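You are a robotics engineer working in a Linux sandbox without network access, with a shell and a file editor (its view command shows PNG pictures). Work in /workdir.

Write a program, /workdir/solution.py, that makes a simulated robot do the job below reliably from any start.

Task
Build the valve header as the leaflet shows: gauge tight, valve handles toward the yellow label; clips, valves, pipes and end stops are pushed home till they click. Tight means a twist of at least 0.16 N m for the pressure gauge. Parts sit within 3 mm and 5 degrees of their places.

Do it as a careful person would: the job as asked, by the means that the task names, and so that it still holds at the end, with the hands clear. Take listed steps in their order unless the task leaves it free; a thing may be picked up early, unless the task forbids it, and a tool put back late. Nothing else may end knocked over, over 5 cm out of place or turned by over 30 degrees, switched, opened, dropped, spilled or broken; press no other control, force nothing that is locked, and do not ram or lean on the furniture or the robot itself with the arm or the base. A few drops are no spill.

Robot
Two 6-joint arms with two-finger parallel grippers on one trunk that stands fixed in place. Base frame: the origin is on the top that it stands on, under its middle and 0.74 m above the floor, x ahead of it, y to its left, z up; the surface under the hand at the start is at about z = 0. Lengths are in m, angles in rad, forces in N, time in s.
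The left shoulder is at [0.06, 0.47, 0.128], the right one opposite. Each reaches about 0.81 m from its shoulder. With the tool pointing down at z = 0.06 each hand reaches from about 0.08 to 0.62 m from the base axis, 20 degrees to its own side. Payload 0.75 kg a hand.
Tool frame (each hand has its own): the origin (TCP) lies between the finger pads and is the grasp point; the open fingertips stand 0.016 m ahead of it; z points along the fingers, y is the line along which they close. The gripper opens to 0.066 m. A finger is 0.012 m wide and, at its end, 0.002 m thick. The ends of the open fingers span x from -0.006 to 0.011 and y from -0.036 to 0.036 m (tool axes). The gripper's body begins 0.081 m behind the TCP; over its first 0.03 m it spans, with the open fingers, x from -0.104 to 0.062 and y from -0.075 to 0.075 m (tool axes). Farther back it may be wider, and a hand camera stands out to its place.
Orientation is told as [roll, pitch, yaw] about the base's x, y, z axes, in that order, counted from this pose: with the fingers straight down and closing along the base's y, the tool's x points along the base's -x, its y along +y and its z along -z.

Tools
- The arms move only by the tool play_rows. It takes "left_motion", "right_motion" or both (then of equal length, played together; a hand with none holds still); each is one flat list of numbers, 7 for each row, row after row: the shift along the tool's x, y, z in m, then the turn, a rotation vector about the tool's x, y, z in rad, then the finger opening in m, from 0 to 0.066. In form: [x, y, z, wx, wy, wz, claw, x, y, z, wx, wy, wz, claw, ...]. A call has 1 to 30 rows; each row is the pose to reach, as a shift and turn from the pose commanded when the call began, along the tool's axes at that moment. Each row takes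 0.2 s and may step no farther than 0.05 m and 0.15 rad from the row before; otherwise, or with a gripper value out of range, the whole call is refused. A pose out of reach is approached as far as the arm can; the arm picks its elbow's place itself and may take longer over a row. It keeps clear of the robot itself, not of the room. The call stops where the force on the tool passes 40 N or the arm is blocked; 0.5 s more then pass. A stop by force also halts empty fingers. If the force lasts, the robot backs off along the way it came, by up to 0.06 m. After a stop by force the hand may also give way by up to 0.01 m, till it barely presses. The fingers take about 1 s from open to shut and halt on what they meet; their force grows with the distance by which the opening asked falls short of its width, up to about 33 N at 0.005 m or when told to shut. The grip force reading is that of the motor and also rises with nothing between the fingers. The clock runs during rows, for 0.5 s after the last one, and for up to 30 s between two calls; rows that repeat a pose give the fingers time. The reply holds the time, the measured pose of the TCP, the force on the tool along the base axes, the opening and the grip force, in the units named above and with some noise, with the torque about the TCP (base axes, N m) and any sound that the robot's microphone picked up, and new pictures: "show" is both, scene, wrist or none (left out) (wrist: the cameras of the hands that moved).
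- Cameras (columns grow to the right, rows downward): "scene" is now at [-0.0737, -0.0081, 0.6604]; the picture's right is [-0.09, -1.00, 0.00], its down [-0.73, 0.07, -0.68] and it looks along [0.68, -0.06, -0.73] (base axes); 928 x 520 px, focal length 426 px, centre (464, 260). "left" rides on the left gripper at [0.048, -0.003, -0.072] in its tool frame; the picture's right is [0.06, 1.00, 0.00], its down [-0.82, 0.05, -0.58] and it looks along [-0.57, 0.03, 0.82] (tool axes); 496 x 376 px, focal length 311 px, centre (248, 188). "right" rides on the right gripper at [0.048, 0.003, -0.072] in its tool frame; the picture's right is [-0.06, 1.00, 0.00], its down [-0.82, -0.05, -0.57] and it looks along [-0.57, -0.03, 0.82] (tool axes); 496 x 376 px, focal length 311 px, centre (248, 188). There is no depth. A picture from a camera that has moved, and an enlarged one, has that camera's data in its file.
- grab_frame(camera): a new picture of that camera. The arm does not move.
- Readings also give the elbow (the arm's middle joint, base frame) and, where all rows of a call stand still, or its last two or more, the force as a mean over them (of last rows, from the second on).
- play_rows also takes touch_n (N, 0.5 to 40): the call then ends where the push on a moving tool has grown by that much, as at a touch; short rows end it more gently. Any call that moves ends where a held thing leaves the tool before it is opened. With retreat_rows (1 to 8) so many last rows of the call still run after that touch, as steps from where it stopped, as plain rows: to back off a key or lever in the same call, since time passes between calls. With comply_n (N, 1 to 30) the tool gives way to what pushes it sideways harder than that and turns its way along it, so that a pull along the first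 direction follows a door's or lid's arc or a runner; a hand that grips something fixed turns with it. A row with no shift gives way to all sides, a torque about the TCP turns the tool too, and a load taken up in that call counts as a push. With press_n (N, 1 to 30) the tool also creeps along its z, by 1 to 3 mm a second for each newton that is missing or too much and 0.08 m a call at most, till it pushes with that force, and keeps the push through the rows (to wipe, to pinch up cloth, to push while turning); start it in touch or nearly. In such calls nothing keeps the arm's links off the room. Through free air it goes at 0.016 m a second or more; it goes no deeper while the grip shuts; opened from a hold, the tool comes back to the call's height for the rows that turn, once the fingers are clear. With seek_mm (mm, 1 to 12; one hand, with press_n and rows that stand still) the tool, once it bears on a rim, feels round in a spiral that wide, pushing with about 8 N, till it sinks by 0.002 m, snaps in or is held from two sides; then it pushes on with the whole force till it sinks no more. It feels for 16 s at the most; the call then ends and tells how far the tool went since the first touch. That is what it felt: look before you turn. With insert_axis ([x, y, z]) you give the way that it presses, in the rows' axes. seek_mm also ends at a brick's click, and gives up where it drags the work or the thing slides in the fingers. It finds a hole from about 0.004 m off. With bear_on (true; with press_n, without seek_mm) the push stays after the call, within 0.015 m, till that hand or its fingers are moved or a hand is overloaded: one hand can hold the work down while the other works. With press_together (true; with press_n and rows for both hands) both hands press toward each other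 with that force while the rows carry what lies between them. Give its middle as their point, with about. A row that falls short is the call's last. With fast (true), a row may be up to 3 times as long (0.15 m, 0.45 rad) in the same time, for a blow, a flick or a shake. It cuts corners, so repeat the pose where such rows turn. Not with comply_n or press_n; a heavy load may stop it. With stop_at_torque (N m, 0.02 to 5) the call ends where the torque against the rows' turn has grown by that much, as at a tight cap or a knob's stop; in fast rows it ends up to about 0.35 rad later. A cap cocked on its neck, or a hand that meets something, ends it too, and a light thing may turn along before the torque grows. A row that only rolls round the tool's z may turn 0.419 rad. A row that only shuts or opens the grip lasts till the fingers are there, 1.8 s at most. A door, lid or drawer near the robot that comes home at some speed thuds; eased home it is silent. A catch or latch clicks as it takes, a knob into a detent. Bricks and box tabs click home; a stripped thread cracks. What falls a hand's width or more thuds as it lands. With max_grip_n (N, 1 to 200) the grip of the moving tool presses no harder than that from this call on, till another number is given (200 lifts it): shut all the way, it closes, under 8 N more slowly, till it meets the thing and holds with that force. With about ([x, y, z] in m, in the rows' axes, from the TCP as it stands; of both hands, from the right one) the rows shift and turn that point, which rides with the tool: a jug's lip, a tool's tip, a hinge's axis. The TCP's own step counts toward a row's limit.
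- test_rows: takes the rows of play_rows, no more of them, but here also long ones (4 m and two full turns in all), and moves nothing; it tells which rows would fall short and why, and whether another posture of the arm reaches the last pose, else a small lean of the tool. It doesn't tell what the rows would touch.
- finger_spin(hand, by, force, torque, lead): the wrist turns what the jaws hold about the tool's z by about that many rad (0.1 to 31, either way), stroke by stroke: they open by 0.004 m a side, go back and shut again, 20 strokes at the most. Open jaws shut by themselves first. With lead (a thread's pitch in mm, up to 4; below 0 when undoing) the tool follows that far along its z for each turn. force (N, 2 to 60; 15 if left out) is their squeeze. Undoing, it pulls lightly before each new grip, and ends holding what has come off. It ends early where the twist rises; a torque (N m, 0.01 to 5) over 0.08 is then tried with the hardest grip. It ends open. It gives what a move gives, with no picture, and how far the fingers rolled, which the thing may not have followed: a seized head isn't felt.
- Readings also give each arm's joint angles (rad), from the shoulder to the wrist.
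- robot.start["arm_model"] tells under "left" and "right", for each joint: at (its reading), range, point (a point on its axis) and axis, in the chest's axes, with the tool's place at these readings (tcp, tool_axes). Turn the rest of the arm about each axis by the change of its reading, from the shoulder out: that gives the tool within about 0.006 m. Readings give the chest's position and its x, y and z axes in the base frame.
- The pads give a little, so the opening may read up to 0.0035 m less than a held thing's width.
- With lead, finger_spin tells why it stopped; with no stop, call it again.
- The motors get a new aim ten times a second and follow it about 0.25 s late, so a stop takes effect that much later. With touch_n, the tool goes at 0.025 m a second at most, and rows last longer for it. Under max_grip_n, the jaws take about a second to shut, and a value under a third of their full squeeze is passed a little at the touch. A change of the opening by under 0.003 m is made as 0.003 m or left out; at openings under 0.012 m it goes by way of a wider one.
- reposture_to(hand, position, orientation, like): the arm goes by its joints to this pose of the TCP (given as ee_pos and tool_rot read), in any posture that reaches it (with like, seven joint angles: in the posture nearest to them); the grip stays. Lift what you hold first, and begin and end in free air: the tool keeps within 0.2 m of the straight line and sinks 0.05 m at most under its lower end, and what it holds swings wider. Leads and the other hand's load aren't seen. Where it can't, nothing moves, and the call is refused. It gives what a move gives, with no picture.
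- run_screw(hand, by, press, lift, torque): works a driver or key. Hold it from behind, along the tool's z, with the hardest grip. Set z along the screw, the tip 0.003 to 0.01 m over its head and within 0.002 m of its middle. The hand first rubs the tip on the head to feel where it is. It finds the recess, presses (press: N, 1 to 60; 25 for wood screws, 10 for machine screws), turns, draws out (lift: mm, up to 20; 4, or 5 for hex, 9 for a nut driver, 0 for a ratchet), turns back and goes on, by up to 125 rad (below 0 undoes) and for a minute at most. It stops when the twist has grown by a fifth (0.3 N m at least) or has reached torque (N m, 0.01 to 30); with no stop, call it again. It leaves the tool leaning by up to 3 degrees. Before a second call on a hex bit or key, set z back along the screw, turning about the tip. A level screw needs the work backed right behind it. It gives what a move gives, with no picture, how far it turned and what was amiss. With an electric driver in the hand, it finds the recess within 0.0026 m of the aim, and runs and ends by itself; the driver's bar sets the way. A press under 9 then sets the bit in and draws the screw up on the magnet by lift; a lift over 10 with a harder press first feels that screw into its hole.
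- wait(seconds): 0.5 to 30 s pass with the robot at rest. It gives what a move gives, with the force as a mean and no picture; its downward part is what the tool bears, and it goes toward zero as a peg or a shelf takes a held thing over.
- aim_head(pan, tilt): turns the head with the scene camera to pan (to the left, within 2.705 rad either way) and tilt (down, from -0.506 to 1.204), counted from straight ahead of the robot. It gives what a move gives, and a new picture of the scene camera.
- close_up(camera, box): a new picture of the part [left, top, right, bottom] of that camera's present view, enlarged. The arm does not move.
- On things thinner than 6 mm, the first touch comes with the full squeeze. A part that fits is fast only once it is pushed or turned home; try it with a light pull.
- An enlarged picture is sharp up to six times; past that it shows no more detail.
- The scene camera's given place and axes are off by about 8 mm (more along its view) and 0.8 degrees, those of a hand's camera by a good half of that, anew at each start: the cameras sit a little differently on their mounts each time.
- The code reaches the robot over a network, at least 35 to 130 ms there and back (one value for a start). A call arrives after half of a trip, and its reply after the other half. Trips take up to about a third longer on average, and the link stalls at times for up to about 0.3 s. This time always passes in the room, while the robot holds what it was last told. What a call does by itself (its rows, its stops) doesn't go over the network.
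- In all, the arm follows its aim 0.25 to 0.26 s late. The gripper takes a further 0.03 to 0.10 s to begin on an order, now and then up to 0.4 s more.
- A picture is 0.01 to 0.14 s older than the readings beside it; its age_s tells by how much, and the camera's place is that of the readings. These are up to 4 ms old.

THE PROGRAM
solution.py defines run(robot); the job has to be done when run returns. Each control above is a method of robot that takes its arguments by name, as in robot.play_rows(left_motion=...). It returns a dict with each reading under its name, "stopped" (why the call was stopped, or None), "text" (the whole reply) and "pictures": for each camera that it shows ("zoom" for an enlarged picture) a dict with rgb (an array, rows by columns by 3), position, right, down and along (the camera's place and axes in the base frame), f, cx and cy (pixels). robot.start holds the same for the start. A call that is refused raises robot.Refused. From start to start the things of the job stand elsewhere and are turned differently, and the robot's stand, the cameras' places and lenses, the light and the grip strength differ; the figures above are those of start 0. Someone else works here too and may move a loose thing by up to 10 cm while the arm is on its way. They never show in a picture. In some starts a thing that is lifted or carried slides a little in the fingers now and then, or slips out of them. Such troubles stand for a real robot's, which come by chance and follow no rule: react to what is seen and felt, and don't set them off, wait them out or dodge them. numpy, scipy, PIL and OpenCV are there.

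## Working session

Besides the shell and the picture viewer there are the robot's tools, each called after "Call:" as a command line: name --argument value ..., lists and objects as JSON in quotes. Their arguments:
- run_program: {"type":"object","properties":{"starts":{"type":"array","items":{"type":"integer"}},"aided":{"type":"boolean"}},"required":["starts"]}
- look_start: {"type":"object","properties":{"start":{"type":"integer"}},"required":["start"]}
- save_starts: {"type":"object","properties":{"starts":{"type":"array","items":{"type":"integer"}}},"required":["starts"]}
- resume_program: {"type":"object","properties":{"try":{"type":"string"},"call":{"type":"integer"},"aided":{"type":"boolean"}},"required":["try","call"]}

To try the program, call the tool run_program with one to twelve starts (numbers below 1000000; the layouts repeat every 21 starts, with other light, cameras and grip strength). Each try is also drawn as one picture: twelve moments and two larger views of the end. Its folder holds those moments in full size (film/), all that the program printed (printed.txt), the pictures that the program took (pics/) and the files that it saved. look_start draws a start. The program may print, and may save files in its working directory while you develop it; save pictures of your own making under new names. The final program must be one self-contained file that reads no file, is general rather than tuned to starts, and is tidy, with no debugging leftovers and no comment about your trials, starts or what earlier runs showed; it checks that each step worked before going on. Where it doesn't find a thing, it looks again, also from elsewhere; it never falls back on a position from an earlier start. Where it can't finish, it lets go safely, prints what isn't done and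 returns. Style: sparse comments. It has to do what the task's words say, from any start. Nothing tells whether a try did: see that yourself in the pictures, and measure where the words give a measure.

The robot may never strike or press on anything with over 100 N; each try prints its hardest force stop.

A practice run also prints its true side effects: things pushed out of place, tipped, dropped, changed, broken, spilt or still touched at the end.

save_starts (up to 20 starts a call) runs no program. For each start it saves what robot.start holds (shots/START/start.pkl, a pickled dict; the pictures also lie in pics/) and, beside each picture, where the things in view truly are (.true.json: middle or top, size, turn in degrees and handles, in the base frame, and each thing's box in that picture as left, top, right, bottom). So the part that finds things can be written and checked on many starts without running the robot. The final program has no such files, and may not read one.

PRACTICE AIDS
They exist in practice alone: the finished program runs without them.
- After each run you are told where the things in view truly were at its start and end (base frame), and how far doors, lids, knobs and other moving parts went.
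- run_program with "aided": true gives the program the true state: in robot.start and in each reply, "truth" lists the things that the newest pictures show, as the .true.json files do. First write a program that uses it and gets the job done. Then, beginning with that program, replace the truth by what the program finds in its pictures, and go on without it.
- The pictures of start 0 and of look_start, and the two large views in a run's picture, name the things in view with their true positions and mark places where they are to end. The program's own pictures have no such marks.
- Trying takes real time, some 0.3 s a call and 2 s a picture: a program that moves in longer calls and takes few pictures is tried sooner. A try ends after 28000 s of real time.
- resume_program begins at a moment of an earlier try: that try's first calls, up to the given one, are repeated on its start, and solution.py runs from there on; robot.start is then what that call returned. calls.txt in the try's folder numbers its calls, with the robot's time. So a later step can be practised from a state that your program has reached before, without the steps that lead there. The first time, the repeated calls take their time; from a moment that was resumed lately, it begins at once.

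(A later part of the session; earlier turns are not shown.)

```bash
cd /workdir && cat src/a_geom.py src/g_plan.py
```

```text
"""Builds the valve header. Lengths are in mm, poses are 4 x 4 matrices."""
import itertools
from collections import namedtuple

import cv2
import numpy as np
from scipy.optimize import linprog
from scipy.sparse.csgraph import dijkstra
from scipy.spatial.distance import cdist
from scipy.spatial.transform import Rotation

PI = np.pi
DEG = PI / 180
X, Y, Z = np.eye(3)
RNG = np.random.default_rng(0)


# ---------------------------------------------------------------- geometry

def unit(v):
    return v / (np.linalg.norm(v, axis=-1, keepdims=True) + 1e-12)


def norm(v):
    return float(np.linalg.norm(v))


def rot(w):
    a = norm(w)
    if a < 1e-12:
        return np.eye(3)
    x, y, z = np.asarray(w) / a
    k = np.array([[0, -z, y], [z, 0, -x], [-y, x, 0]])
    return np.eye(3) + np.sin(a) * k + (1 - np.cos(a)) * k @ k


def rotvec(R):
    return Rotation.from_matrix(R[:3, :3]).as_rotvec()


def pose(p=(0, 0, 0), R=None):
    T = np.eye(4)
    T[:3, 3] = p
    if R is not None:
        T[:3, :3] = R
    return T


def turn(w, about=(0, 0, 0)):
    R = rot(w)
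    return pose(about - R @ about, R)


def inv(T):
    return pose(-T[:3, :3].T @ T[:3, 3], T[:3, :3].T)


def apply(T, P):
    return np.asarray(P, float) @ T[:3, :3].T + T[:3, 3]


def shifted(T, v):
    return pose(T[:3, 3] + v, T[:3, :3])


def gap(A, B):
    """Shift and turn, in base axes, that lead from A to B."""
    return B[:3, 3] - A[:3, 3], rotvec(B[:3, :3] @ A[:3, :3].T)


def nudged(T, v, w):
    return pose(T[:3, 3] + v, rot(w) @ T[:3, :3])


def blend(A, B, s):
    v, w = gap(A, B)
    return nudged(A, s * v, s * w)


def angle(a, b):
    return float(np.arccos(np.clip(unit(a) @ unit(b), -1, 1)))


def swing(a, b):
    """The least turn that takes direction a to direction b."""
    return unit(np.cross(a, b)) * angle(a, b)


def frame(z, x):
    z = unit(np.asarray(z, float))
    y = unit(np.cross(z, x))
    return np.c_[np.cross(y, z), y, z]


def heading(a):
    return np.array([np.cos(a), np.sin(a), 0])


# ---------------------------------------------------------------- solids

RED, BLUE, WHITE, BRASS, COPPER, BLACK, GREY, WOOD, PLAIN = range(9)
BOX, ROD, RING = range(3)


def box(x, y, z, stuff):
    lim = np.array([a if np.ndim(a) else (-a, a) for a in (x, y, z)], float)
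    lim.sort(axis=1)
    return BOX, np.eye(3), lim.mean(1), np.diff(lim)[:, 0] / 2, stuff


def slab(a, b, across, wide, thick, stuff):
    """A box from a to b that reaches by wide toward across; thick is its span along the third axis."""
    a, b = np.array(a, float), np.array(b, float)
    R = frame(b - a, across)
    _, _, c, half, _ = box((0, wide), thick, (0, norm(b - a)), stuff)
    return BOX, R, a + R @ c, half, stuff


def rod(r, z0, z1, stuff, at=(0, 0, 0), axis=Z, kind=ROD):
    R = frame(axis, Y if abs(axis[1]) < .9 else X)
    return kind, R, at + axis * (z0 + z1) / 2, np.array([r, r, abs(z1 - z0) / 2]), stuff


def ring(r, z, stuff, **place):
    """A circle that shows in pictures but has no body."""
    return rod(r, z, z, stuff, kind=RING, **place)


class Shape:
    """A set of boxes and cylinders."""

    def __init__(self, solids=(), arrays=None):
        self.arrays = arrays or [np.array(a) for a in zip(*solids)]
        self.kind, self.R, self.c, self.half, self.stuff = self.arrays
        self.marks = None

    def at(self, T):
        out = Shape(arrays=[self.kind, T[:3, :3] @ self.R, apply(T, self.c), self.half, self.stuff])
        out.marks = self.creases()
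        return out

    def only(self, keep):
        return Shape(arrays=[a[keep] for a in self.arrays])

    def __add__(self, other):
        if other is None:
            return self
        return Shape(arrays=[np.concatenate(p) for p in zip(self.arrays, other.arrays)])

    def local(self, P):
        return (P[None] - self.c[:, None]) @ self.R

    def distance(self, P):
        """Signed distance of each point from each solid."""
        L = self.local(P)
        q = np.abs(L) - self.half[:, None]
        k = self.kind != BOX
        q[k, :, 0] = np.hypot(L[k, :, 0], L[k, :, 1]) - self.half[k, :1]
        q[k, :, 1] = -1e3
        d = np.sqrt((np.maximum(q, 0) ** 2).sum(-1)) + np.minimum(q.max(-1), 0)
        d[self.kind == RING] = 1e3
        return d

    def cast(self, eye, P, shrink=0.):
        """First solid on each ray from eye through P, and where (1 is at P)."""
        o = self.local(eye[None]).astype(np.float32)
        d = ((P - eye) @ self.R + 1e-9).astype(np.float32)
        h = np.maximum(self.half - shrink, 1e-3)[:, None].astype(np.float32)
        a, b = (-h - o) / d, (h - o) / d
        lo, hi = np.minimum(a, b), np.maximum(a, b)
        t0 = np.maximum(np.maximum(lo[..., 0], lo[..., 1]), lo[..., 2])
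        t1 = np.minimum(np.minimum(hi[..., 0], hi[..., 1]), hi[..., 2])
        k = self.kind == ROD
        o, d = o[k], d[k]
        A = d[..., 0] ** 2 + d[..., 1] ** 2
        mid = -(o[..., 0] * d[..., 0] + o[..., 1] * d[..., 1]) / A
        room = h[k, :, 0] ** 2 - (o[..., 0] * d[..., 1] - o[..., 1] * d[..., 0]) ** 2 / A
        span = np.where(room > 0, np.sqrt(np.abs(room) / A), -1)
        t0[k], t1[k] = np.maximum(t0[k], mid - span), np.minimum(t1[k], mid + span)
        t0[(t0 > t1) | (t0 < 0) | (self.kind == RING)[:, None]] = np.inf
        first = t0.argmin(0)
        return first, t0[first, np.arange(len(P))]

    def creases(self):
        """Points on the box edges and cylinder rims: solid, place in it, direction."""
        if self.marks is None:
            out = [(np.zeros(0, int), np.zeros((0, 3)), np.zeros((0, 3)))]
            for k, (kind, h) in enumerate(zip(self.kind, self.half)):
                if kind == BOX:
                    for axis, s, t in itertools.product(range(3), (-1, 1), (-1, 1)):
                        u = np.roll([[v, s, t] for v in spread(h[axis])], axis, 1)
                        out.append((np.full(len(u), k), u, np.tile(np.eye(3)[axis], (len(u), 1))))
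                    continue
                a = np.linspace(0, 2 * PI, int(np.clip(h[0] * 3, 16, 56)), endpoint=False)
                for s in (-1, 1)[:1 + (kind == ROD)]:
                    out.append((np.full(len(a), k), np.c_[np.cos(a), np.sin(a), 0 * a + s],
                                np.c_[-np.sin(a), np.cos(a), 0 * a]))
            self.marks = [np.concatenate(a) for a in zip(*out)]
        return self.marks

    def outline(self, eye):
        """The creases and the cylinders' flanks as seen from eye."""
        out = [self.creases()]
        for k in np.flatnonzero(self.kind == ROD):
            o = (eye - self.c[k]) @ self.R[k]
            ratio = self.half[k, 0] / (np.hypot(o[0], o[1]) + 1e-9)
            if ratio < 1:
                v = spread(self.half[k, 2])
                for a in np.arctan2(o[1], o[0]) + np.arccos(ratio) * np.array([-1, 1]):
                    out.append((np.full(len(v), k), heading(a) + np.outer(v, Z), np.tile(Z, (len(v), 1))))
        return [np.concatenate(a) for a in zip(*out)]

    def near(self, p, reach):
        return self.only(self.distance(np.asarray(p, float)[None])[:, 0] < reach)

    def hulls(self):
        a = (np.arange(12) + .5) * PI / 6
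        u = np.array([np.c_[np.cos(a), np.sin(a), 0 * a + s] for s in (-1, 1)]).reshape(1, -1, 3)
        u = np.where(self.kind[:, None, None] == BOX, np.sign(u), u)
        return self.c[:, None] + (u * self.half[:, None]) @ self.R.transpose(0, 2, 1)

    def points(self, k, u):
        return self.c[k] + np.einsum('nij,nj->ni', self.R[k], u * self.half[k])


def spread(half):
    n = int(np.clip(half if half < 16 else 12 + half / 4, 1, 50))
    return (np.arange(n) * 2 + 1) / n - 1


def join(shapes):
    shapes = [s for s in shapes if s is not None]
    return Shape(arrays=[np.concatenate(a) for a in zip(*(s.arrays for s in shapes))]) if shapes else None


# ---------------------------------------------------------------- grips and plans

PAD, TIP = np.array([3., 0, 7]), np.array([3., 0, 15])
BACK, SPARE, SNUG = 55., 12., 7.
REGRIP, HARD = 6., 20.
SLIDE, LIFT, PLACE = range(3)
# how far over its seat a part meets the rim
DEPTH = {'header': 26., 'clip': 7.5, 'gauge': 6., 'valve': 16.5, 'pipe': 18.5, 'stop': 15.5}


class Grips:
    """Tool poses in a part's axes, as kinds by twins, with their widths and costs; firm ones will do to fit it."""

    def __init__(self, part):
        rows = []
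        for centre, across, width, cost, firm, *shallow in self.pinches(part):
            along = unit(np.cross(across, -Z if abs(across[2]) < .9 else X))
            base = np.c_[along, across, np.cross(along, across)]
            for pitch in np.arange(-180, 180, 7.5 if part.kind == 'valve' else 5.625 if part.round else 11.25):
                for flip in (0, PI)[:1 if part.round and abs(across[2]) < .9 else 2]:
                    R = base @ rot(pitch * DEG * Y) @ rot(flip * Z)
                    rows.append((pose(centre - R @ (PAD + sum(shallow) * Z), R), width, cost, firm))
        T, self.width, self.cost, self.firm = (np.array(a) for a in zip(*rows))
        free = np.ones(len(T), bool)
        for back in (0, 8, 18, 32):
            P = hand_points(T @ pose(-back * Z), np.minimum(self.width + SPARE, OPEN))
            free &= (part.shape.distance(P.reshape(-1, 3)).min(0).reshape(len(T), -1) - HAND[:, 4] - WARY[:len(HAND)] / 2).min(1) > .3
        faces = np.array([(x, s, 15 - b, .1 * b + 1.3) for b in (-2, 2, 6, 12, 20, 30) for s in (-1, 1)
                          for x in np.linspace(-3.5 - .36 * b, 9.5 + .25 * b, 5)])
        P = np.tile(faces[:, :3], (len(T), 1, 1))
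        P[..., 1] *= self.width[:, None] / 2 + faces[:, 3]
        P = P @ np.swapaxes(T[:, :3, :3], 1, 2) + T[:, None, :3, 3]
        free &= part.shape.distance(P.reshape(-1, 3)).min(0).reshape(len(T), -1).min(1) > 0
        self.width, self.cost, self.firm = self.width[free], self.cost[free], self.firm[free]
        self.T = part.twins @ T[free, None]

    @staticmethod
    def pinches(part):
        p = lambda *v: np.array(v, float)
        if part.kind == 'header':
            yield from ((p(0, y, 1), X, 25.4, 0, True) for y in (-5,))
            yield from ((p(0, -23, 27.5), heading(a * DEG), 15.8, 3, True) for a in range(0, 180, 15))
        elif part.kind == 'clip':
            yield p(0, 0, 12), X, 45, 0, True
            yield p(0, 0, 15), Y, 20, 1.5, False
            yield from ((p(0, 0, z), X, 45, 2, False, 4) for z in (5, 9))
            yield from ((p(0, 0, 15), heading((90 + a) * DEG), 20 + .65 * abs(a), 2 + abs(a) / 10, False) for a in (-32, -16, 16, 32))
            yield from ((p(15, 0, 15), heading((90 + a) * DEG), 20 + .5 * abs(a), 5 + abs(a) / 10, False, 2) for a in range(-32, 33, 16))
        elif part.kind == 'gauge':
            yield p(.8, 0, 45), Y, 50, 0, True
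            yield p(.8, 0, 50), X, 22.5, 0, True
            yield from ((p(.8, 0, 45), rot(a * DEG * X) @ Y, 50, abs(a) / 30, True) for a in (-50, -25, 25, 50))
            yield from ((p(0, 0, 8), heading(a * DEG), 21.4, 4, False) for a in (60, 90, 120))
        elif part.kind == 'valve':
            yield from ((p(0, 0, 31) + 6.6 * heading(a * DEG), heading(a * DEG), 37.3, 0, True) for a in (-16.3, 0, 16.3))
            yield from ((p(0, 0, z), Y, 23, .5, True) for z in (24, 38))
            yield from ((p(0, 0, z), heading(a * DEG), 24, 2.5, z > 31) for z in (6, 55) for a in range(15, 180, 30))
            yield from ((p(0, 0, z), heading(a * DEG), 24, 4, False, 4) for z in (7, 54) for a in (-42, -9, 9, 42))
            yield p(0, 0, 31), Z, 62, 9, False
        elif part.kind == 'pipe':
            yield from ((p(0, 0, z), Y, 16, cost, True) for z, cost in ((55, 0), (70, .3)))
        else:
            yield from ((p(0, 0, z), Y, 24, cost, True) for z, cost in ((12.5, 0), (8, .5)))
            yield p(0, 0, 11), Z, 22, 2, False
            yield p(0, 0, 16), Y, 24, 3, False, 4


def clearance(obstacles, P, radii, reach=25.):
    """Least gap between balls (poses by balls by 3) and the obstacles or the table, for each pose."""
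    least = np.minimum(P[..., 2] - radii, reach)
    lo, hi = obstacles.hulls().min(1), obstacles.hulls().max(1)
    flat, r = P.reshape(-1, 3), np.broadcast_to(radii, P.shape[:-1]).ravel()
    least = least.ravel()
    pad = (r + reach)[:, None]
    upper, lower = flat + pad, flat - pad
    for k in np.flatnonzero((lo < upper.max(0)).all(1) & (hi > lower.min(0)).all(1)):
        i = np.flatnonzero(upper[:, 1] > lo[k, 1])
        i = i[(lower[i] < hi[k]).all(1) & (upper[i] > lo[k]).all(1)]
        if len(i):
            least[i] = np.minimum(least[i], obstacles.only([k]).distance(flat[i])[0] - r[i])
    return least.reshape(P.shape[:-1]).min(-1)


def lift_of(part):
    return max(DEPTH[part.kind] + 12, 22)


def free_spots(bench, part):
    """A level spot with room for a part in each zone of the table."""
    tall = bench.shape(part)
    tall = tall.only(tall.hulls()[..., 2].max(1) > BOARD_TOP + 3)
    spots = np.array([(x, y, 0.) for x in np.arange(300, 601, 20) for y in np.arange(-480, 481, 20)])
    spots[:, 2] = [bench.ground(p) for p in spots]
    margin = min(part.radius, 40) + 22
    level = [all(bench.ground(p + margin * heading(a)) == p[2] for a in np.arange(8) * PI / 4) for p in spots]
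    space = tall.distance(spots + 12 * Z).min(0)
    merit = np.where(level & (space > margin - 5) & (spots[:, 2] <= BOARD_TOP), np.minimum(space, 75), -np.inf)
    merit -= ramp(np.hypot(spots[:, 0] - 60, np.abs(spots[:, 1]) - 470), 480, 720) * 25
    if part.T is not None:
        merit -= np.linalg.norm(spots - part.centre(), axis=1) / 40
    zone = np.digitize(spots[:, 1], [-330, -170, -50, 50, 170, 330]) + 7 * ((spots[:, 0] < MIDDLE[0]) & (np.abs(spots[:, 1]) < 330))
    best = [np.where(zone == z, merit, -np.inf) for z in np.unique(zone)]
    return [spots[m.argmax()] for m in best if m.max() > -np.inf]


def drag_way(bench, part, side):
    """Shifts along which the header can be slid toward a shoulder, round what is in the way, and the toll up to each."""
    shifts = np.mgrid[-200:201:8, -200:201:8, :1].reshape(3, -1).T.astype(float)
    shifts = shifts[np.argsort(np.linalg.norm(shifts, axis=1))]
    near = bench.shape(part)
    near = near.only(near.hulls()[..., 2].max(1) > part.foot(part.T) + 3)
    gaps = clearance(near, apply(part.T, np.outer(np.linspace(-156, 138, 50), Y)) + shifts[:, None], 15.)
    ground = bench.ground(part.centre() + shifts)
    free = (gaps > min(3, gaps[0] - .5)) & (ground == ground[0])
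    steps = cdist(shifts[free], shifts[free])
    cost, before = dijkstra((steps < 12) * steps * (1 + 4 * ramp(gaps[free], 10, 3)), indices=0, return_predecessors=True)
    way = [(np.maximum(stretch(side, part.centre() + shifts[free]), 580) + cost / 12).argmin()]
    while way[0]:
        way.insert(0, before[way[0]])
    return shifts[free][way], cost[way] / 80


Plan = namedtuple('Plan', 'cost part hand grip width firm way', defaults=(None,) * 6)


class Planner:
    """Finds the grips, and the places to put a part down between them, that bring it to a goal."""

    def __init__(self, bench, hands, part, goals, extra=()):
        self.bench, self.hands, self.part = bench, hands, part
        self.obstacles = bench.shape(part)
        self.grips = part.grips = getattr(part, 'grips', None) or Grips(part)
        self.goals, self.extra = goals, list(extra)
        self.finish = np.min([self.table(T, True) for T in goals], 0) + np.where(self.grips.firm, 0, np.inf)
        self.places = None
        self.own = np.array([self.grips.cost + 2 * self.alike(hand, self.grips.T, part.used).max(1) for hand in hands])

    @staticmethod
    def alike(hand, tools, earlier):
        """How often the hand has been at about each of these poses before."""
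        near = lambda T: np.linalg.norm((tools - T)[..., :3, :] / [1, 1, 1, 40], axis=(-1, -2))
        return sum((np.exp(-(near(T) / .5) ** 2) for side, T in earlier if side == hand.side), np.zeros(tools.shape[:-2]))

    def rate(self, hand, tools, widths, exact, level=0., purpose=PLACE, margin=0.):
        """Cost of holding the part, and of coming and going, with each of these tool poses."""
        cost = np.full(len(tools), np.inf)
        i = np.flatnonzero(tools[:, 2, 2] < .3)
        poses = np.array([tools[i], tools[i] @ pose(-BACK * Z), pose(lift_of(self.part) * Z) @ tools[i]])
        q, room = hand.solve(poses)
        room = np.where(np.abs(q - q[0]).max((0, 2)) < 1, room.min(0), -1)
        if self.part.weight > HEAVY and purpose != SLIDE:
            room = np.minimum(room - .15 * (purpose == PLACE), (hand.strength - hand.strain(q[2])) / 100)
            room = np.minimum(room, q[::2, :, 2].min(0) - BENT + .2 * (purpose == LIFT))
        keep = np.flatnonzero(room > 0)
        opening = np.minimum(widths[i[keep]] + SNUG, OPEN)
        gaps = (hand_points(poses[0, keep], opening)[..., 2] - (RADII + WARY)[:len(HAND)]).min(1, initial=99) - level
        keep, opening, gaps = keep[gaps > -1], opening[gaps > -1], gaps[gaps > -1]
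        if exact and len(keep):
            path = np.array([q[0, keep] + s * (q[n, keep] - q[0, keep]) for n, s in ((1, 0), (1, .2), (1, .5), (1, 1), (2, 1))])
            gaps = clearance(self.obstacles, hand.points(path, opening), RADII + WARY, 6).min(0)
        i, room, lean = i[keep], room[keep], np.arccos(-tools[i[keep], 2, 2])
        tight = 2 * ramp(gaps, 3, 0) + 6 * ramp(gaps, 0, -2)
        cost[i] = np.where(gaps > -2, tight + 4 * ramp(room, .4, 0) ** 2 + margin * ramp(room, .14, .04) + .7 * lean ** 2, np.inf)
        cost[i] += 4 * ramp(q[0, keep, 2], .85, .35) ** 2
        if purpose != PLACE:
            cost += 4 * ramp(tools[:, 2, :3] @ hand.lens[:3, 2], -.65, -.1)
        else:
            cost[i] += 3 * ramp(q[0, keep, 2], 1.15, .7)
        return cost

    def costs(self, hand, T, exact, purpose):
        g = self.grips
        level = 0 if exact else apply(T, self.part.skin)[:, 2].min()
        tools, widths = (T @ g.T).reshape(-1, 4, 4), np.repeat(g.width, g.T.shape[1])
        return self.rate(hand, tools, widths, exact, level, purpose, 8 if purpose == PLACE else 4).reshape(g.T.shape[:2])

    def table(self, T, exact):
        return np.array([self.costs(hand, T, exact, PLACE).min(1) for hand in self.hands])

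    def free_places(self):
        part, out = self.part, list(self.extra)
        tall = self.obstacles.only(self.obstacles.hulls()[..., 2].max(1) > BOARD_TOP + 3)
        for spot in free_spots(self.bench, part):
            for rest in part.lying(15 if part.kind in ('valve', 'header') else 30, True):
                T = shifted(rest, spot)
                stays = rest[2, 2] > .9 or part.kind != 'header'
                if stays and tall.distance(apply(T, part.skin[::3])).min() > 8 and not self.bench.straddles(part, T):
                    out.append(T)
        return out

    def survey_places(self):
        if self.places is None:
            self.places = self.free_places()
            self.exact = np.zeros(len(self.places), bool)
            self.tables = np.array([self.table(T, False) for T in self.places]).reshape(-1, *self.finish.shape)
            self.toll = REGRIP + np.array([self.risk(T) for T in self.places])

    def risk(self, T):
        """What speaks against leaving the part like this: it may roll, topple or catch."""
        part, upright = self.part, abs(T[2, 2]) > .9
        if part.kind == 'clip':
            return 12 if abs(T[2, 0]) > .9 else 0 if upright else 2
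        return 3 * (part.round and not upright) + 1.5 * (upright and part.radius > 30) + 6 * (part.foot(T) > RAISED)

    def onward(self):
        """The cost from each place on, and from each grip on."""
        held = self.finish + self.own
        lying = np.full(len(self.places), np.inf)
        for _ in range(3 * bool(self.places)):
            lying = (self.tables + held).min((1, 2)) + self.toll
            held = np.minimum(self.finish, (self.tables + lying[:, None, None]).min(0)) + self.own
        return lying, held

    def confirmed(self, place, lying, held):
        """Checks the places of the best plan from this place on for obstacles; true if all had been checked."""
        for _ in range(4):
            if not self.exact[place]:
                self.tables[place], self.exact[place] = self.table(self.places[place], True), True
                return False
            h, c = np.unravel_index((self.tables[place] + held).argmin(), held.shape)
            via = self.tables[:, h, c] + lying
            if self.finish[h, c] <= via.min():
                break
            place = via.argmin()
        return True

    def first_grips(self, hand, T, load):
        return self.costs(hand, T, True, load) + 2.5 * self.alike(hand, T @ self.grips.T, self.part.failed)

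    def lift(self, T):
        """The best plan for lifting the part from a pose."""
        g, first = self.grips, np.array([self.first_grips(hand, T, LIFT) for hand in self.hands])
        held = self.finish + self.own
        if np.isfinite(first.min()) and (first.min(2) + held).min() > REGRIP + 1:
            self.survey_places()
            while self.places:
                lying, held = self.onward()
                h, c = np.unravel_index((first.min(2) + held).argmin(), held.shape)
                via = self.tables[:, h, c] + lying
                if self.finish[h, c] <= via.min() or self.confirmed(via.argmin(), lying, held):
                    break
        total = first + held[..., None]
        h, c, t = np.unravel_index(total.argmin(), total.shape)
        return Plan(total.min(), self.part, self.hands[h], g.T[c, t], g.width[c], g.firm[c])

    def drag(self, hand):
        """The best plan that begins with this hand sliding the part toward its shoulder."""
        g, part, plans = self.grips, self.part, []
        (way, toll), first = drag_way(self.bench, part, hand.side), self.first_grips(hand, part.T, SLIDE)
        far = stretch(hand.side, part.centre() + way)
        for c, t in np.argwhere(np.isfinite(first)):
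            q, room = hand.solve(np.array([shifted(part.T @ g.T[c, t], v) for v in way]))
            gaps = clearance(self.obstacles, hand.points(q, g.width[c]), RADII + WARY, 1)
            n = np.logical_and.accumulate((room > min(room[0], .08) - .02) & (gaps > gaps[0] - 1)).sum()
            if far[n - 1] < far[0] - 12:
                plans.append(Plan(1 + first[c, t] / 2 + toll[n - 1], part, hand, g.T[c, t], g.width[c], False, way[1:n]))
        if not plans:
            return Plan(np.inf)
        best = min(plans, key=lambda plan: plan.cost + far[len(plan.way)] / 12)
        return best._replace(cost=best.cost + min(self.lift(shifted(part.T, best.way[-1])).cost, far[len(best.way)] / 20))

    def pick(self):
        slides = self.part.weight > HEAVY and self.part.foot(self.part.T) < RAISED
        return min([self.lift(self.part.T)] + [self.drag(hand) for hand in self.hands if slides], key=lambda plan: plan.cost)

    def put(self, hand, firm):
        """Where to take the held part (back, if nowhere else), as which twin, and whether that is a goal."""
        def best(T, exact):
            poses = T @ self.part.twins
            level = 0 if exact else apply(T, self.part.skin)[:, 2].min()
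            cost = self.rate(hand, poses @ hand.grip, np.full(len(poses), hand.width), exact, level)
            cost += .1 * np.abs(hand.solve(poses @ hand.grip)[0] - hand.q).max(1)
            return cost.min(), T, self.part.twins[cost.argmin()]

        cost, *goal = min((best(T, True) for T in self.goals), key=lambda b: b[0])
        cost += 0 if firm else np.inf
        if cost > REGRIP + 2:
            self.survey_places()
            found = [best(T, False) for T in self.places]
            checked = set()
            while self.places:
                lying, held = self.onward()
                via = np.array([f[0] for f in found]) + np.minimum(lying, 80)
                i = int(via.argmin())
                if not via[i] < cost:
                    break
                if i not in checked:
                    found[i] = best(self.places[i], True)
                    checked.add(i)
                elif self.confirmed(i, lying, held):
                    return *found[i][1:], False
        return (*goal, True) if np.isfinite(cost) else (*best(self.part.T, False)[1:], False)


def route(hand, goal, obstacles, opening):
    """Joint angles along a free way to the goal, arched as high as it needs to be."""
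    def gaps(path):
        P, n = hand.points(path, opening), len(HAND)
        least = np.minimum(clearance(obstacles, P[:, :n], (RADII + WARY)[:n]), clearance(obstacles, P[:, n:], RADII[n:]))
        if hand.held is None:
            return least
        T = hand.pose(path) @ inv(hand.grip)
        P = hand.held.skin[::3] @ np.swapaxes(T[:, :3, :3], 1, 2) + T[:, None, :3, 3]
        return np.minimum(least, clearance(obstacles, P, 1.))

    def levelled(path):
        """Keeps a heavy part from tilting on the way."""
        T = hand.pose(path)
        ups = T[:, :3, :3] @ hand.grip[2, :3]
        want = ups[0] + np.outer(np.linspace(0, 1, len(path)), ups[-1] - ups[0])
        q, room = hand.solve(np.array([nudged(A, 0, swing(a, b)) for A, a, b in zip(T, ups, want)]))
        return q if room.min() > -.03 and np.abs(np.diff(q, axis=0)).max() < .5 else path

    def spaced(corners, step):
        fine = np.concatenate([np.linspace(a, b, 30, endpoint=False) for a, b in zip(corners, corners[1:])] + [corners[-1:]])
        fine = levelled(fine) if heavy else fine
        P = hand.points(fine, opening)[:, [0, len(HAND) - 4, len(HAND) - 1]]
        way = np.r_[0, np.cumsum(np.linalg.norm(np.diff(P, axis=0), axis=-1).max(1) + 1e-6)]
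        at = np.linspace(0, way[-1], int(way[-1] / step) + 2)
        return np.array([np.interp(at, way, joint) for joint in fine.T]).T, at

    def ways():
        yield [start, goal]
        heights = [hand.pose(q)[2, 3] for q in (start, goal)]
        for top in np.arange(min(heights) + 25, 380, 25):
            a, b = (hand.raised(q, max(top - z, 15)) for q, z in zip((start, goal), heights))
            yield [start, a, b, goal]
            yield [start, a, (a + b) / 2 - [0, .25, 0, 0, 0, 0], b, goal]
        for n in range(200):
            if best[1] > -3 - n / 25:
                return
            a, b = (hand.raised(q, RNG.uniform(20, 200)) for q in (start, goal))
            via = [a + s * (b - a) + RNG.normal(size=6) * [.2, .2, .2, .3, .3, .5] - [0, .2, 0, 0, 0, 0]
                   for s in ((.5,), (.15, .85))[n % 2]]
            yield [start, a, *np.clip(via, LOW + [0, 0, .77, 0, 0, 0], HIGH), b, goal]

    start, heavy = hand.q, hand.load > HEAVY
    ends = np.minimum(gaps(np.array([start, goal])).min(), 6) - 3
    best = -np.inf, -np.inf, None
    for corners in ways():
        path, at = spaced(corners, 12)
        margin = (gaps(path) - np.minimum(ends + np.minimum(at, at[-1] - at) / 5, 16)).min()
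        best = max(best, (min(margin, 0) - at[-1] / 100, margin, corners), key=lambda b: b[0])
        if margin > 0:
            break
    path, _ = spaced(best[2], 8)
    if best[1] < -8 and gaps(path).min() < 0:
        raise Trouble('no free way')
    at, i = [], 0
    while i < len(path) - 1:
        i += int(np.clip(1 + min(i, len(path) - 1 - i) / 2.5, 1, 2 if heavy else 5 if hand.held is None else 4))
        at.append(min(i, len(path) - 1))
    return path[at]
```

```bash
cd /workdir && cat dev/fb.py; cat src/d_arm.py | sed -n 1,116p; ls runs | tail -30; du -sh runs; df -h /workdir | tail -1
```

```text
exec(open('/workdir/dev/rep.py').read())
ims=[]
for run in sys.argv[1:]:
    e=episodes(run)[0]; job,a,k=restore(e); job.eyes.robot=Mosaic(e); t0=time.time(); sc={}
    def insp(part,T,f=job.eyes.inspect):
        LAST.clear(); r=f(part,T); sc.setdefault(part.name,[]).append(round(float(max(LAST+[0])),2)); return r
    LAST=[]; pol=Search.polish
    def p2(s,*a,**k): r=pol(s,*a,**k); LAST.append(r[0]); return r
    Search.polish=p2; job.eyes.inspect=insp
    job.eyes.find_bench(); Search.polish=pol
    th=alltruth(int(run.split('start')[1])); off=job.bench.mount[:3,3]*[1,1,0]-np.array([t for t in th if 'mount' in t['name']][0]['centre'])*[1e3,1e3,0]
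    line=f'{run} {time.time()-t0:.0f}s'
    for p in job.bench.parts:
        if p.kind=='pipe' and p.T is not None: continue
        t=tr_of(th,p); line+=f' | {p.name[0]}{p.kind[:2]} {sc.get(p.name)}'
        if p.T is None: line+=' LOST'
        elif t:
            d=norm((p.centre()-off-np.array(t['centre'])*1e3)[:2])
            if d>8 or p.kind=='clip': line+=f' d{d:.0f}'
            if p.kind=='clip': line+=f" t{t['tilt']}/{np.degrees(np.arccos(p.T[2,2])):.0f}"
    print(line,flush=True)
    ims.append(draw(job.eyes.wide,[job.bench.shape()],k=2)[330:830,300:1500])
mont(ims,'/tmp/m%s.png'%sys.argv[1][-2:],2,.7)


# ---------------------------------------------------------------- arm model

LEFT, RIGHT = -1, 1
BENT = 1.02
LOW = np.array([-3., -1.78, .26, -3., .22, -3.])
HIGH = np.array([3., 1.19, 3.1, 3., 2.1, 3.])
FLANGE = np.array([[0, 0, 1.], [0, 1, 0], [-1, 0, 0]])
DOWN = np.diag([-1., 1, -1])
UPPER, FORE, TOOL = np.array([60., 0, 300]), 300., 199.7
OPEN = 66.


def shoulder(side):
    return np.array([60., -470 * side, 128])


def stretch(side, p):
    return np.linalg.norm((p - shoulder(side))[..., :2], axis=-1)


def spin(axis, a):
    R = np.zeros(np.shape(a) + (3, 3))
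    i, j = (axis + 1) % 3, (axis + 2) % 3
    R[..., axis, axis] = 1
    R[..., i, i] = R[..., j, j] = np.cos(a)
    R[..., j, i], R[..., i, j] = np.sin(a), -np.sin(a)
    return R


def links(side, q):
    """Tool pose, wrist and elbow for joint angles (one set or many)."""
    q = np.moveaxis(q, -1, 0)
    A = spin(2, side * q[0]) @ spin(1, q[1])
    B = A @ spin(1, q[2] - PI / 2)
    C = B @ spin(0, side * q[3]) @ spin(1, q[4]) @ spin(0, side * q[5])
    elbow = shoulder(side) + A @ UPPER
    wrist = elbow + B[..., 0] * FORE
    T = np.zeros(C.shape[:-2] + (4, 4))
    T[..., :3, :3], T[..., :3, 3], T[..., 3, 3] = C @ FLANGE, wrist + C[..., 0] * TOOL, 1
    return T, wrist, elbow


def forward(side, q):
    return links(side, q)[0]


def inverse(side, T):
    """Joint angles for tool poses, and by how much the stretched arm falls short."""
    C = T[..., :3, :3] @ FLANGE.T
    w = T[..., :3, 3] - C[..., 0] * TOOL - shoulder(side)
    a, r = np.arctan2(w[..., 1], w[..., 0]), np.hypot(w[..., 0], w[..., 1])
    d, upper = np.hypot(r, w[..., 2]), norm(UPPER)
    up = np.arctan2(w[..., 2], r) + np.arccos(np.clip((upper ** 2 + d ** 2 - FORE ** 2) / (2 * upper * d), -1, 1))
    rise = np.arctan2(w[..., 2] - upper * np.sin(up), r - upper * np.cos(up))
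    q1 = PI / 2 - up - np.arctan2(UPPER[0], UPPER[2])
    M = np.swapaxes(spin(2, a) @ spin(1, -rise), -1, -2) @ C
    q = np.stack([side * a, q1, PI / 2 - q1 - rise, side * np.arctan2(M[..., 1, 0], -M[..., 2, 0]),
                  np.arccos(np.clip(M[..., 0, 0], -1, 1)), side * np.arctan2(M[..., 0, 1], M[..., 0, 2])], -1)
    return q, np.maximum(d - upper - FORE, 0)


def jacobian(side, q):
    T = forward(side, q + 1e-5 * np.eye(7, 6, -1))
    return np.array([np.r_[gap(T[0], t)] for t in T[1:]]).T * 1e5


def finger_shape(opening, filled=True):
    s = []
    for a in (-1, 1):
        y = a * opening / 2
        s += [box((-1.9, 7.8), (y, y + 1.37 * a), (12, 15), BLACK),
              slab([-1.9, y, 15], [-21.2, y + 5.4 * a, -38.5], X, 6, (0, -1.2 * a), BLACK),
              slab([7.8, y + 1.37 * a, 15], [16.4, y + 21.2 * a, -28.5], -X, 6, (0, -1.2 * a), BLACK)]
        if filled:
            for b in (6, 14, 24, 36, 50, 66):
                span = (y + a * (.1 * b + 1), y + a * min(1 + .45 * b, 25))
                s.append(box((max(-1 - .36 * b, -25), 7 + .25 * b), span, (15 - b, 7 - 1.15 * b), BLACK))
    return Shape(s)


GRIPPER = Shape([box(20, 75, (-101, -81), BLACK), box((-40, 25), 22, (-135, -101), BLACK), box((44, 60), 8, (-88, -73), BLACK),
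                 box((-115, -40), 21, (-130, -90), BLACK), box(25, 30, (-210, -135), BLACK)])


def hand_balls():
    """Balls that fill the hand: place in the tool's axes, share of the opening along y, radius."""
    out = []
    for s, b in itertools.product((-1, 1), (1, 5, 10, 16, 23, 31, 41, 53, 67, 82)):
        inner, outer = .08 * b, min(1.6 + .45 * b, 26)
        r = (outer - inner) / 2
        for x in np.linspace(max(-2 - .36 * b, -27) + .8 * r, min(8 + .25 * b, 27) - .8 * r, 3):
            out.append((x, s * (inner + r), 15.5 - b, s / 2, r))
    out += [(x, y, -91, 0, 15) for x in (-11, 11) for y in np.linspace(-66, 66, 7)]
    out += [(x, 0, z, 0, r) for x, z, r in ((52, -79, 13), (36, -88, 11), (5, -116, 28), (-25, -116, 28), (-60, -112, 24),
                                            (-93, -108, 30), (0, -148, 34), (0, -175, 36), (0, -200, 44))]
    return np.array(out)


HAND = hand_balls()
RADII = np.r_[HAND[:, 4], [46, 40, 36, 36, 36, 40, 52], [34, 25, 25, 25, 40]]
WARY = np.r_[np.clip((15 - HAND[:, 2]) / 16, 0, 8), [10] * 12]


def hand_points(T, opening):
    P = HAND[:, :3] + np.multiply.outer(opening, np.outer(HAND[:, 3], Y))
    return P @ np.swapaxes(T[..., :3, :3], -1, -2) + T[..., None, :3, 3]


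def arm_points(side, q, opening):
    T, wrist, elbow = links(side, q)
    fore = [wrist + (elbow - wrist) * s for s in np.linspace(1 / 7, 1, 7)]
    along = (spin(2, side * q[..., 0]) @ spin(1, q[..., 1]))[..., 2]
    upper = [shoulder(side) + along * s for s in (90, 135, 180, 225, 280)]
    return np.concatenate([hand_points(T, opening), np.stack(fore + upper, -2)], -2)
052_start1061
053_start1060
053_start1061
053_start65
053_start69
053_start70
053_start71
053_start72
053_start88
054_start65
055_start65
056_start65
057_start100
057_start101
057_start102
057_start103
057_start104
057_start1041
057_start105
057_start1057
057_start1059
057_start106
057_start1061
057_start108
059_start106
060_start106
061_start106
062_start106
063_start104
064_start104
14G	runs
/dev/vda        252G   16G   66G  20% /
```

```bash
cd /workdir && cat src/e_bench.py; cat dev/rep.py
```

```text
# ---------------------------------------------------------------- the bench

TABLE = np.array([[200., -570], [695, 570]])
FOUND, SURE = .48, .65


class Bench:
    """Where everything is, as last seen."""

    def __init__(self):
        self.board = self.mount = None
        self.table, self.clutter = TABLE, []
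        self.parts = make_parts()

    def __getitem__(self, name):
        return next(p for p in self.parts if p.name == name)

    def base(self):
        return None if self.board is None else BOARD.at(self.board) + MOUNT.at(self.mount)

    def shape(self, *without):
        placed = [p.shape.at(p.T) for p in self.parts if p.T is not None and p not in without]
        return join([self.base()] + self.clutter + placed)

    def ground(self, P):
        if self.board is None:
            return BOARD_TOP + 0 * P[..., 0]
        x, y, _ = apply(inv(self.board), P).T
        on_board = (BOARD_X[0] < x) & (x < BOARD_X[1]) & (np.abs(y) < BOARD_Y)
        return BOARD_TOP * on_board + 16 * ((np.abs(x) < 55) & (np.abs(y) < 170))

    def on_table(self, p, slack=0):
        inside = (p[:2] > self.table[0] - slack).all() and (p[:2] < self.table[1] + slack).all()
        return inside and all(leaflet.distance(p[None]).min() > 25 for leaflet in self.clutter[:1])

    def straddles(self, part, T):
        return np.ptp(self.ground(apply(T, part.skin))) > 0

    def tipped(self, part, T):
        """How a part at T comes to rest, hanging over an edge if need be."""
        for _ in range(3):
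            c, P = part.centre(T), apply(T, part.skin)
            lift = np.c_[np.ones(len(P)), np.cross(P - c, Z)[:, :2]]
            z, *w = linprog([1, 0, 0], -lift, P[:, 2] - self.ground(P), bounds=[(None, None), (-.2, .2), (-.2, .2)]).x
            T = shifted(turn([*w, 0], c) @ T, z * Z)
        return T

    def settled(self, part, T, ray):
        """The pose T, slid along the line of sight till the part lies on what is under it."""
        under = self.base().only(self.base().kind == BOX).near(part.centre(T), part.radius + 40)
        step = ray / abs(ray[2])
        P = apply(T, part.skin)
        for s in np.arange(P[:, 2].min() + 1, -30, -.5):
            if under.distance(P + s * step).min(initial=9) > (-3.5 if s > P[:, 2].min() else -1.3):
                break
        return shifted(T, (s - 1) * step)


class Search:
    """Looks for a part in one view, by the colours that the known things leave unexplained."""

    def __init__(self, view, bench, part, hidden=None, near=None):
        self.view, self.bench, self.part, self.near = view, bench, part, near
        self.known = join([bench.shape(part), hidden])
        self.cell = max(1.4, part.radius / 22)
        far = view.depth(view.on_level(view.size / 2, 20)) if near is None else max(view.depth(near), 60)
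        self.scale = max(1., self.cell * view.f / far)
        size = tuple(np.round(view.size / self.scale).astype(int))
        cells = (np.dstack(np.meshgrid(*map(np.arange, size))) + .5) * self.scale
        P = view.on_level(cells, 25)[..., :2]
        table = (view.rays(cells)[..., 2] < 0) & (P > bench.table[0] - 60).all(-1) & (P < bench.table[1] + 60).all(-1) | (near is not None)
        self.maps = {s: cv2.resize(view.stuff[s], size, interpolation=cv2.INTER_AREA) * table for s in part.stuffs}
        self.free = np.ones(size[::-1], np.float32)
        if self.known is not None:
            k = self.known
            top = k.hulls()[..., 2].max(1)
            flat = (k.stuff == WOOD) | ((top < BOARD_TOP + 18) & (k.half.max(1) > 60) & (k.half.max(1) < 200))
            self.free -= view.paint(k.only(~flat), self.scale)
            for s in self.maps:
                same = (k.stuff == s) | ((s == GREY) & (k.stuff == BLACK))
                self.maps[s] *= self.free * (1 - cv2.dilate(view.paint(k.only(same), self.scale), np.ones((3, 3))))
        self.any = np.max(list(self.maps.values()), 0)

    def seeds(self):
        view, near, blur = self.view, self.near, self.part.radius / self.cell / 2.5
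        heat = np.prod([cv2.GaussianBlur(m, (0, 0), blur) for m in self.maps.values()], 0) ** (1 / len(self.maps))
        if len(self.maps) == 1:
            heat = heat - cv2.GaussianBlur(self.any, (0, 0), 2.5 * blur)
        rows, columns = np.nonzero((heat == cv2.dilate(heat, np.ones((int(3 * blur) | 1,) * 2))) & (heat > .02))
        out = []
        for i in np.argsort(-heat[rows, columns]):
            uv = (np.array([columns[i], rows[i]]) + .5) * self.scale - .5
            p = view.on_level(uv, 25)
            if view.rays(uv)[2] < 0 and self.bench.on_table(p, self.part.radius / 4) and (near is None or norm((p - near)[:2]) < self.part.radius + 15):
                out.append(uv)
        return out[:4]

    def match(self, T, reach):
        """How well the colours agree with the part at T, at the best shift within reach cells."""
        view, shape = self.view, self.part.shape.at(T)
        uv = (view.project(shape.hulls().reshape(-1, 3)) + .5) / self.scale - .5
        lo = np.maximum(np.floor(uv.min(0)) - 3, -reach).astype(int)
        hi = np.minimum(np.ceil(uv.max(0)) + 4, np.array(self.free.shape[::-1]) + reach).astype(int)
        if (hi - lo).min() < 4:
            return -1., np.zeros(2)
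        grid = np.dstack(np.meshgrid(np.arange(lo[0], hi[0]), np.arange(lo[1], hi[1])))
        first, far = shape.cast(view.eye, view.eye + view.rays((grid.reshape(-1, 2) + .5) * self.scale - .5))
        label = np.where(np.isfinite(far), shape.stuff[first], -1).reshape(grid.shape[:2])
        inside = (label >= 0) & (label < WOOD)
        rim = (cv2.dilate((label >= 0).astype(np.uint8), np.ones((7, 7))) > 0) & (label < 0)

        def total(image, template):
            window = cv2.warpAffine(image, np.c_[np.eye(2), reach - lo], tuple(hi - lo + 2 * reach), flags=cv2.INTER_NEAREST)
            return cv2.matchTemplate(window, template.astype(np.float32), cv2.TM_CCORR)

        score = sum(total(m, label == s) for s, m in self.maps.items()) - .25 * total(self.free, inside)
        shown = inside.sum() if reach else .3 * inside.sum() + .7 * total(self.free, inside)
        score = score / (shown + 1) - .6 * total(self.any, rim) / (rim.sum() + 1)
        _, best, _, at = cv2.minMaxLoc(score.astype(np.float32))
        return best, (np.array(at) - reach) * self.scale

    def placed(self, rest, uv):
        height = self.part.centre(rest)[2]
        level = self.bench.ground(self.view.on_level(uv, BOARD_TOP + height))
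        return shifted(rest, self.view.on_level(uv, level + height) - height * Z)

    def variants(self, T):
        """T, and how else the part may lie and look much the same: by an edge, or one spigot on."""
        part, out = self.part, [T]
        if part.kind == 'header':
            return [T @ pose(y * Y) for y in (0, -55, 55)]
        ray = part.centre(T) - self.view.eye
        T = turn(part.lean(T), part.centre(T)) @ T
        for v in [0 * X] + [by * way for by in (9, -9, 18, -18) for way in (X, Y)]:
            if self.bench.straddles(part, shifted(T, v)):
                levels = [shifted(T, (z - part.foot(T)) * Z) for z in (0, BOARD_TOP)]
                for A in levels + [shifted(self.bench.tipped(part, shifted(T, v)), -v)]:
                    A = shifted(A, (part.centre(A) - part.centre(T))[2] * (ray / ray[2] - Z))
                    if all(angle(A[2, :3], B[2, :3]) > 5 * DEG or abs(part.foot(A) - part.foot(B)) > 10 for B in out):
                        out.append(A)
        return out

    def polish(self, T, shift=2., spin=7., tilt=1.5):
        """The part's pose near T, and how sure that is."""
        part = self.part
        tilt = max(tilt, 7 * (part.radius < 100 and norm(part.lean(T)) > 5 * DEG))
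        S = leeway([shift, shift, .3 if self.view.eye[2] > 500 else 1.2], [tilt, tilt, spin])
        fit = Fit([self.view], part.shape, T, S, self.known, part.middle, tries=200)
        return fit.score + .6 * self.match(fit.T, 0)[0] - .002 * fit.x @ fit.x - self.oddness(fit.T, T), fit.T

    def oddness(self, T, guess):
        """How far a pose leans, above all unexpectedly, lies inside other things or hangs in the air."""
        part, lean = self.part, norm(self.part.lean(T))
        leaning = [.06, .11] @ ramp(np.array([lean, min(lean, angle(T[2, :3], guess[2, :3]))]), 4 * DEG, 10 * DEG)
        if self.known is None or part.kind == 'pipe':
            return leaning
        inside = self.known.near(part.centre(T), part.radius).distance(apply(T, part.skin)).min(0, initial=0)
        return leaning + 1.5 * ramp(inside, -3, -6).mean() + .15 * (9 < part.foot(T) - self.bench.ground(part.centre(T)) < 19)

    def visible(self, T):
        P = apply(T, self.part.skin)
        return np.mean((self.known.cast(self.view.eye, P)[1] > .985) & self.view.inside(self.view.project(P)))

    def candidates(self):
        """The best pose at each likely place, the surest first."""
        step = 7.5 if self.part.radius > 100 else 15
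        places = []
        for uv in self.seeds():
            matches = [(*self.match(self.placed(rest, uv), 16), rest) for rest in self.part.lying(step)]
            places.append(sorted(((s, self.placed(rest, uv + shift)) for s, shift, rest in matches), key=lambda g: -g[0]))
        least, out = max([.08] + [.4 * guesses[0][0] for guesses in places]), []
        for guesses in places:
            chosen = []
            for score, T in guesses:
                alike = [C for C in chosen if norm(C[2, :3] - T[2, :3]) < .1]
                if score > max(least, .55 * guesses[0][0]) and len(alike) < 2 and all(unlike(self.part, T, C) > 1 for C in chosen):
                    chosen.append(T)
            poses = [A for i, T in enumerate(chosen) for A in (self.variants(T) if i < 3 else [T])]
            out.append(surest(self.polish(T, self.cell * 1.5, step / 2) for T in poses))
        return sorted((f for f in out if f[1] is not None and self.bench.on_table(self.part.centre(f[1]))), key=lambda f: -f[0])

    def find(self):
        """The surest pose; a part that fits badly may lean on something."""
        score, T = surest(self.candidates())
        if .2 < score < .6:
            leaning = surest(self.polish(T, 3, 10, 14) for _ in range(3))
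            if leaning[0] > score:
                return leaning
        return score, T

    def explained(self, T):
        """How much of the picture's edges a pose accounts for."""
        return Fit([self.view], self.part.shape, T, leeway(.2, .2), self.known, self.part.middle, False).explained


def surest(found):
    return max(found, key=lambda f: f[0], default=(0., None))


def unlike(part, A, B):
    """How far two poses of a part differ; 1 is 10 mm or 35 degrees."""
    turned = np.arccos(np.clip((np.einsum('ij,nij->n', A[:3, :3], (B @ part.twins)[:, :3, :3]).max() - 1) / 2, -1, 1))
    return max(norm(part.centre(A) - part.centre(B)) / 10, turned / (35 * DEG))
exec(open('/workdir/dev/util.py').read())
import types, os
def episodes(run):
    out=[]; F=open(f'/workdir/runs/{run}/episodes.pkl','rb')
    while True:
        try: e=pickle.load(F); e['run']=run; out.append(e)
        except Exception: return out
def pic(run,d): return dict(d,rgb=cv2.imread(f'/workdir/runs/{run}/'+d['file'])[...,::-1].copy())
class Out(Exception): pass
class Player:
    Refused=KeyError
    def __init__(s,e): s.e=e; s.i=0; s.start=pickle.load(open('/workdir/shots/0/start.pkl','rb'))
    def nxt(s,key):
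        if s.i>=len(s.e['pics']): raise Out
        s.i+=1; return {'pictures':{key:pic(s.e['run'],s.e['pics'][s.i-1])}}
    def grab_frame(s,camera): return s.nxt(camera)
    def close_up(s,**k): return s.nxt('zoom')
    def aim_head(s,**k): return s.nxt('scene')
def cam(d):
    if d is None: return None
    v=object.__new__(View); vars(v).update(d); return v
def restore(e):
    L,a,k=pickle.loads(e['head']); job=Job(Player(e)); b=job.bench
    b.board,b.mount=L['board'],L['mount']; b.clutter=[Shape(arrays=c) for c in L['clutter']]
    if b.board is not None: b.table=TABLE+[b.board[0,3]-425,0]
    for p,d in zip(b.parts,L['parts']): vars(p).update(d)
    for h,d in zip(job.hands,L['hands']): vars(h).update(d); h.held=h.held and b[h.held]; h.wide=cam(h.wide)
    vars(job.eyes).update(L['eyes']); job.eyes.wide=cam(job.eyes.wide)
    def dec(x):
        if x[0]=='View': v=View(pic(e['run'],x[1][0]),x[1][1]); v.T=x[2]; return v
        if x[0]=='Part': return b[x[1]]
        if x[0]=='Hand': return job.hands[x[1]=='right']
        if x[0]=='Shape': return Shape(arrays=x[1])
        if x[0]=='Pic': return pic(e['run'],x[1])
        if x[0]=='List': return [dec(y) for y in x[1]]
        return x[1]
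    return job,[dec(x) for x in a],{n:dec(x) for n,x in k.items()}
def replay(e):
    job,a,k=restore(e); return job,a,getattr(job.eyes,e['name'])(*a,**k)
def ep(run,n,name=None): return [e for e in episodes(run) if e['n']==n and name in (None,e['name'])][0]
def things(e):
    t=e['truth'] or []; return t['things'] if isinstance(t,dict) else t
def D(A,B): v,w=gap(A,B); return f'{v.round(1)}{(w/DEG).round(1)}'
class Mosaic(Player):
    """serves scene close-ups from all the scene pictures of an episode"""
    def __init__(s,e,wide=None):
        Player.__init__(s,e); s.P=sorted((pic(e['run'],d) for d in e['pics']),key=lambda p:p['f']); s.w=wide or dict(f=s.P[0]['f'],centre=np.array([s.P[0]['cx'],s.P[0]['cy']])-.5)
    def aim_head(s,**k): return {'pictures':{'scene':s.P[0]}}
    def close_up(s,camera,box):
        k=928/(box[2]-box[0]); f=s.w['f']*k; c=(s.w['centre']+.5-box[:2])*k; out=np.zeros((520,928,3),np.uint8)
        for p in s.P:
            a=f/p['f']
            if a<.7: continue
            M=np.c_[np.eye(2)*a,c-.5-a*(np.array([p['cx'],p['cy']])-.5)]
            cv2.warpAffine(p['rgb'],M,(928,520),out,cv2.INTER_CUBIC,cv2.BORDER_TRANSPARENT)
        return {'pictures':{'zoom':dict(s.P[0],rgb=out,f=f,cx=c[0],cy=c[1])}}
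def tr_of(th,part,T=None):
    c=[t for t in th if part.kind in t['name'] and (part.colour or '') in t['name'] and 'mount' not in t['name'] and 'board' not in t['name']]
    T=part.T if T is None else T
    return min(c,key=lambda t:norm(np.array(t['centre'])*1e3-part.centre(T))) if c and T is not None else None
def alltruth(st):
    out={}
    for k in (st%21,st%21+21):
        if k<40:
            for c in ('scene','left','right'):
                for t in json.load(open(f'/workdir/shots/{k}/pics/000_{c}.true.json'))['things']:
                    out[t['name'],round(t['centre'][0],2) if 'clip' in t['name'] else 0,round(t['centre'][1],1) if 'clip' in t['name'] else 0]=t
    return list(out.values())
```

```bash
cd /workdir && grep -n "\.rgb\|\.stuff\[\|view\.stuff\|\.lines\|\.distance(" src/*.py dev/tail.py | cut -c1-170; cat dev/sub.py
```

```text
src/a_geom.py:214:        return self.only(self.distance(np.asarray(p, float)[None])[:, 0] < reach)
src/c_vision.py:66:        self.rgb = np.minimum(self.raw * (gain / 255.), 1).astype(np.float32)
src/c_vision.py:69:        self.size = np.array(self.rgb.shape[1::-1])
src/c_vision.py:71:        self.stuff = stuff_maps(self.rgb)
src/c_vision.py:72:        self.smooth = cv2.GaussianBlur(np.sqrt(self.rgb + .02), (0, 0), .9)
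src/c_vision.py:75:        self.lines = np.dstack([xx - yy, 2 * xy]) / (xx + yy + 4e-4)[..., None]
src/c_vision.py:113:            m = self.lines if stuff is None else self.stuff[stuff]
src/c_vision.py:141:            sides.append(np.where(np.isfinite(far), whole.stuff[first], -1))
src/c_vision.py:163:        for stuff in self.view.stuff:
src/e_bench.py:36:        return inside and all(leaflet.distance(p[None]).min() > 25 for leaflet in self.clutter[:1])
src/e_bench.py:56:            if under.distance(P + s * step).min(initial=9) > (-3.5 if s > P[:, 2].min() else -1.3):
src/e_bench.py:74:        self.maps = {s: cv2.resize(view.stuff[s], size, interpolation=cv2.INTER_AREA) * table for s in part.stuffs}
src/e_bench.py:110:        label = np.where(np.isfinite(far), shape.stuff[first], -1).reshape(grid.shape[:2])
src/e_bench.py:159:        inside = self.known.near(part.centre(T), part.radius).distance(apply(T, part.skin)).min(0, initial=0)
src/g_plan.py:29:            free &= (part.shape.distance(P.reshape(-1, 3)).min(0).reshape(len(T), -1) - HAND[:, 4] - WARY[:len(HAND)] / 2).min(1) > .3
src/g_plan.py:35:        free &= part.shape.distance(P.reshape(-1, 3)).min(0).reshape(len(T), -1).min(1) > 0
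src/g_plan.py:82:            least[i] = np.minimum(least[i], obstacles.only([k]).distance(flat[i])[0] - r[i])
src/g_plan.py:98:    space = tall.distance(spots + 12 * Z).min(0)
src/g_plan.py:189:                if stays and tall.distance(apply(T, part.skin[::3])).min() > 8 and not self.bench.straddles(part, T):
src/h_eyes.py:103:        face = sample(view.rgb[..., 1], uv.reshape(*y.shape, 2))
src/h_eyes.py:104:        ink = (cv2.medianBlur(np.uint8(255 * face), 13) / 255 - face).ravel() > .15 * exposure(view.rgb)
src/i_job.py:75:        apart = lambda p: p.shape.at(p.T).distance(apply(part.T, part.skin)).min()
dev/tail.py:27:    im=np.ascontiguousarray((view.rgb[...,::-1]*255).astype(np.uint8))
dev/tail.py:85:    for v in [job.eyes.wide]+[h.wide for h in job.hands]: v.fields={}; v.stuff=v.rgb=v.smooth=v.raw=v.lines=None
def sub(f,a,b,n=1):
    f=f if '/' in f else __import__('glob').glob('/workdir/src/'+f+'_*.py')[0]
    s=open(f).read(); assert a in s,(f,a); open(f,'w').write(s.replace(a,b) if n==0 else s.replace(a,b,n))
```

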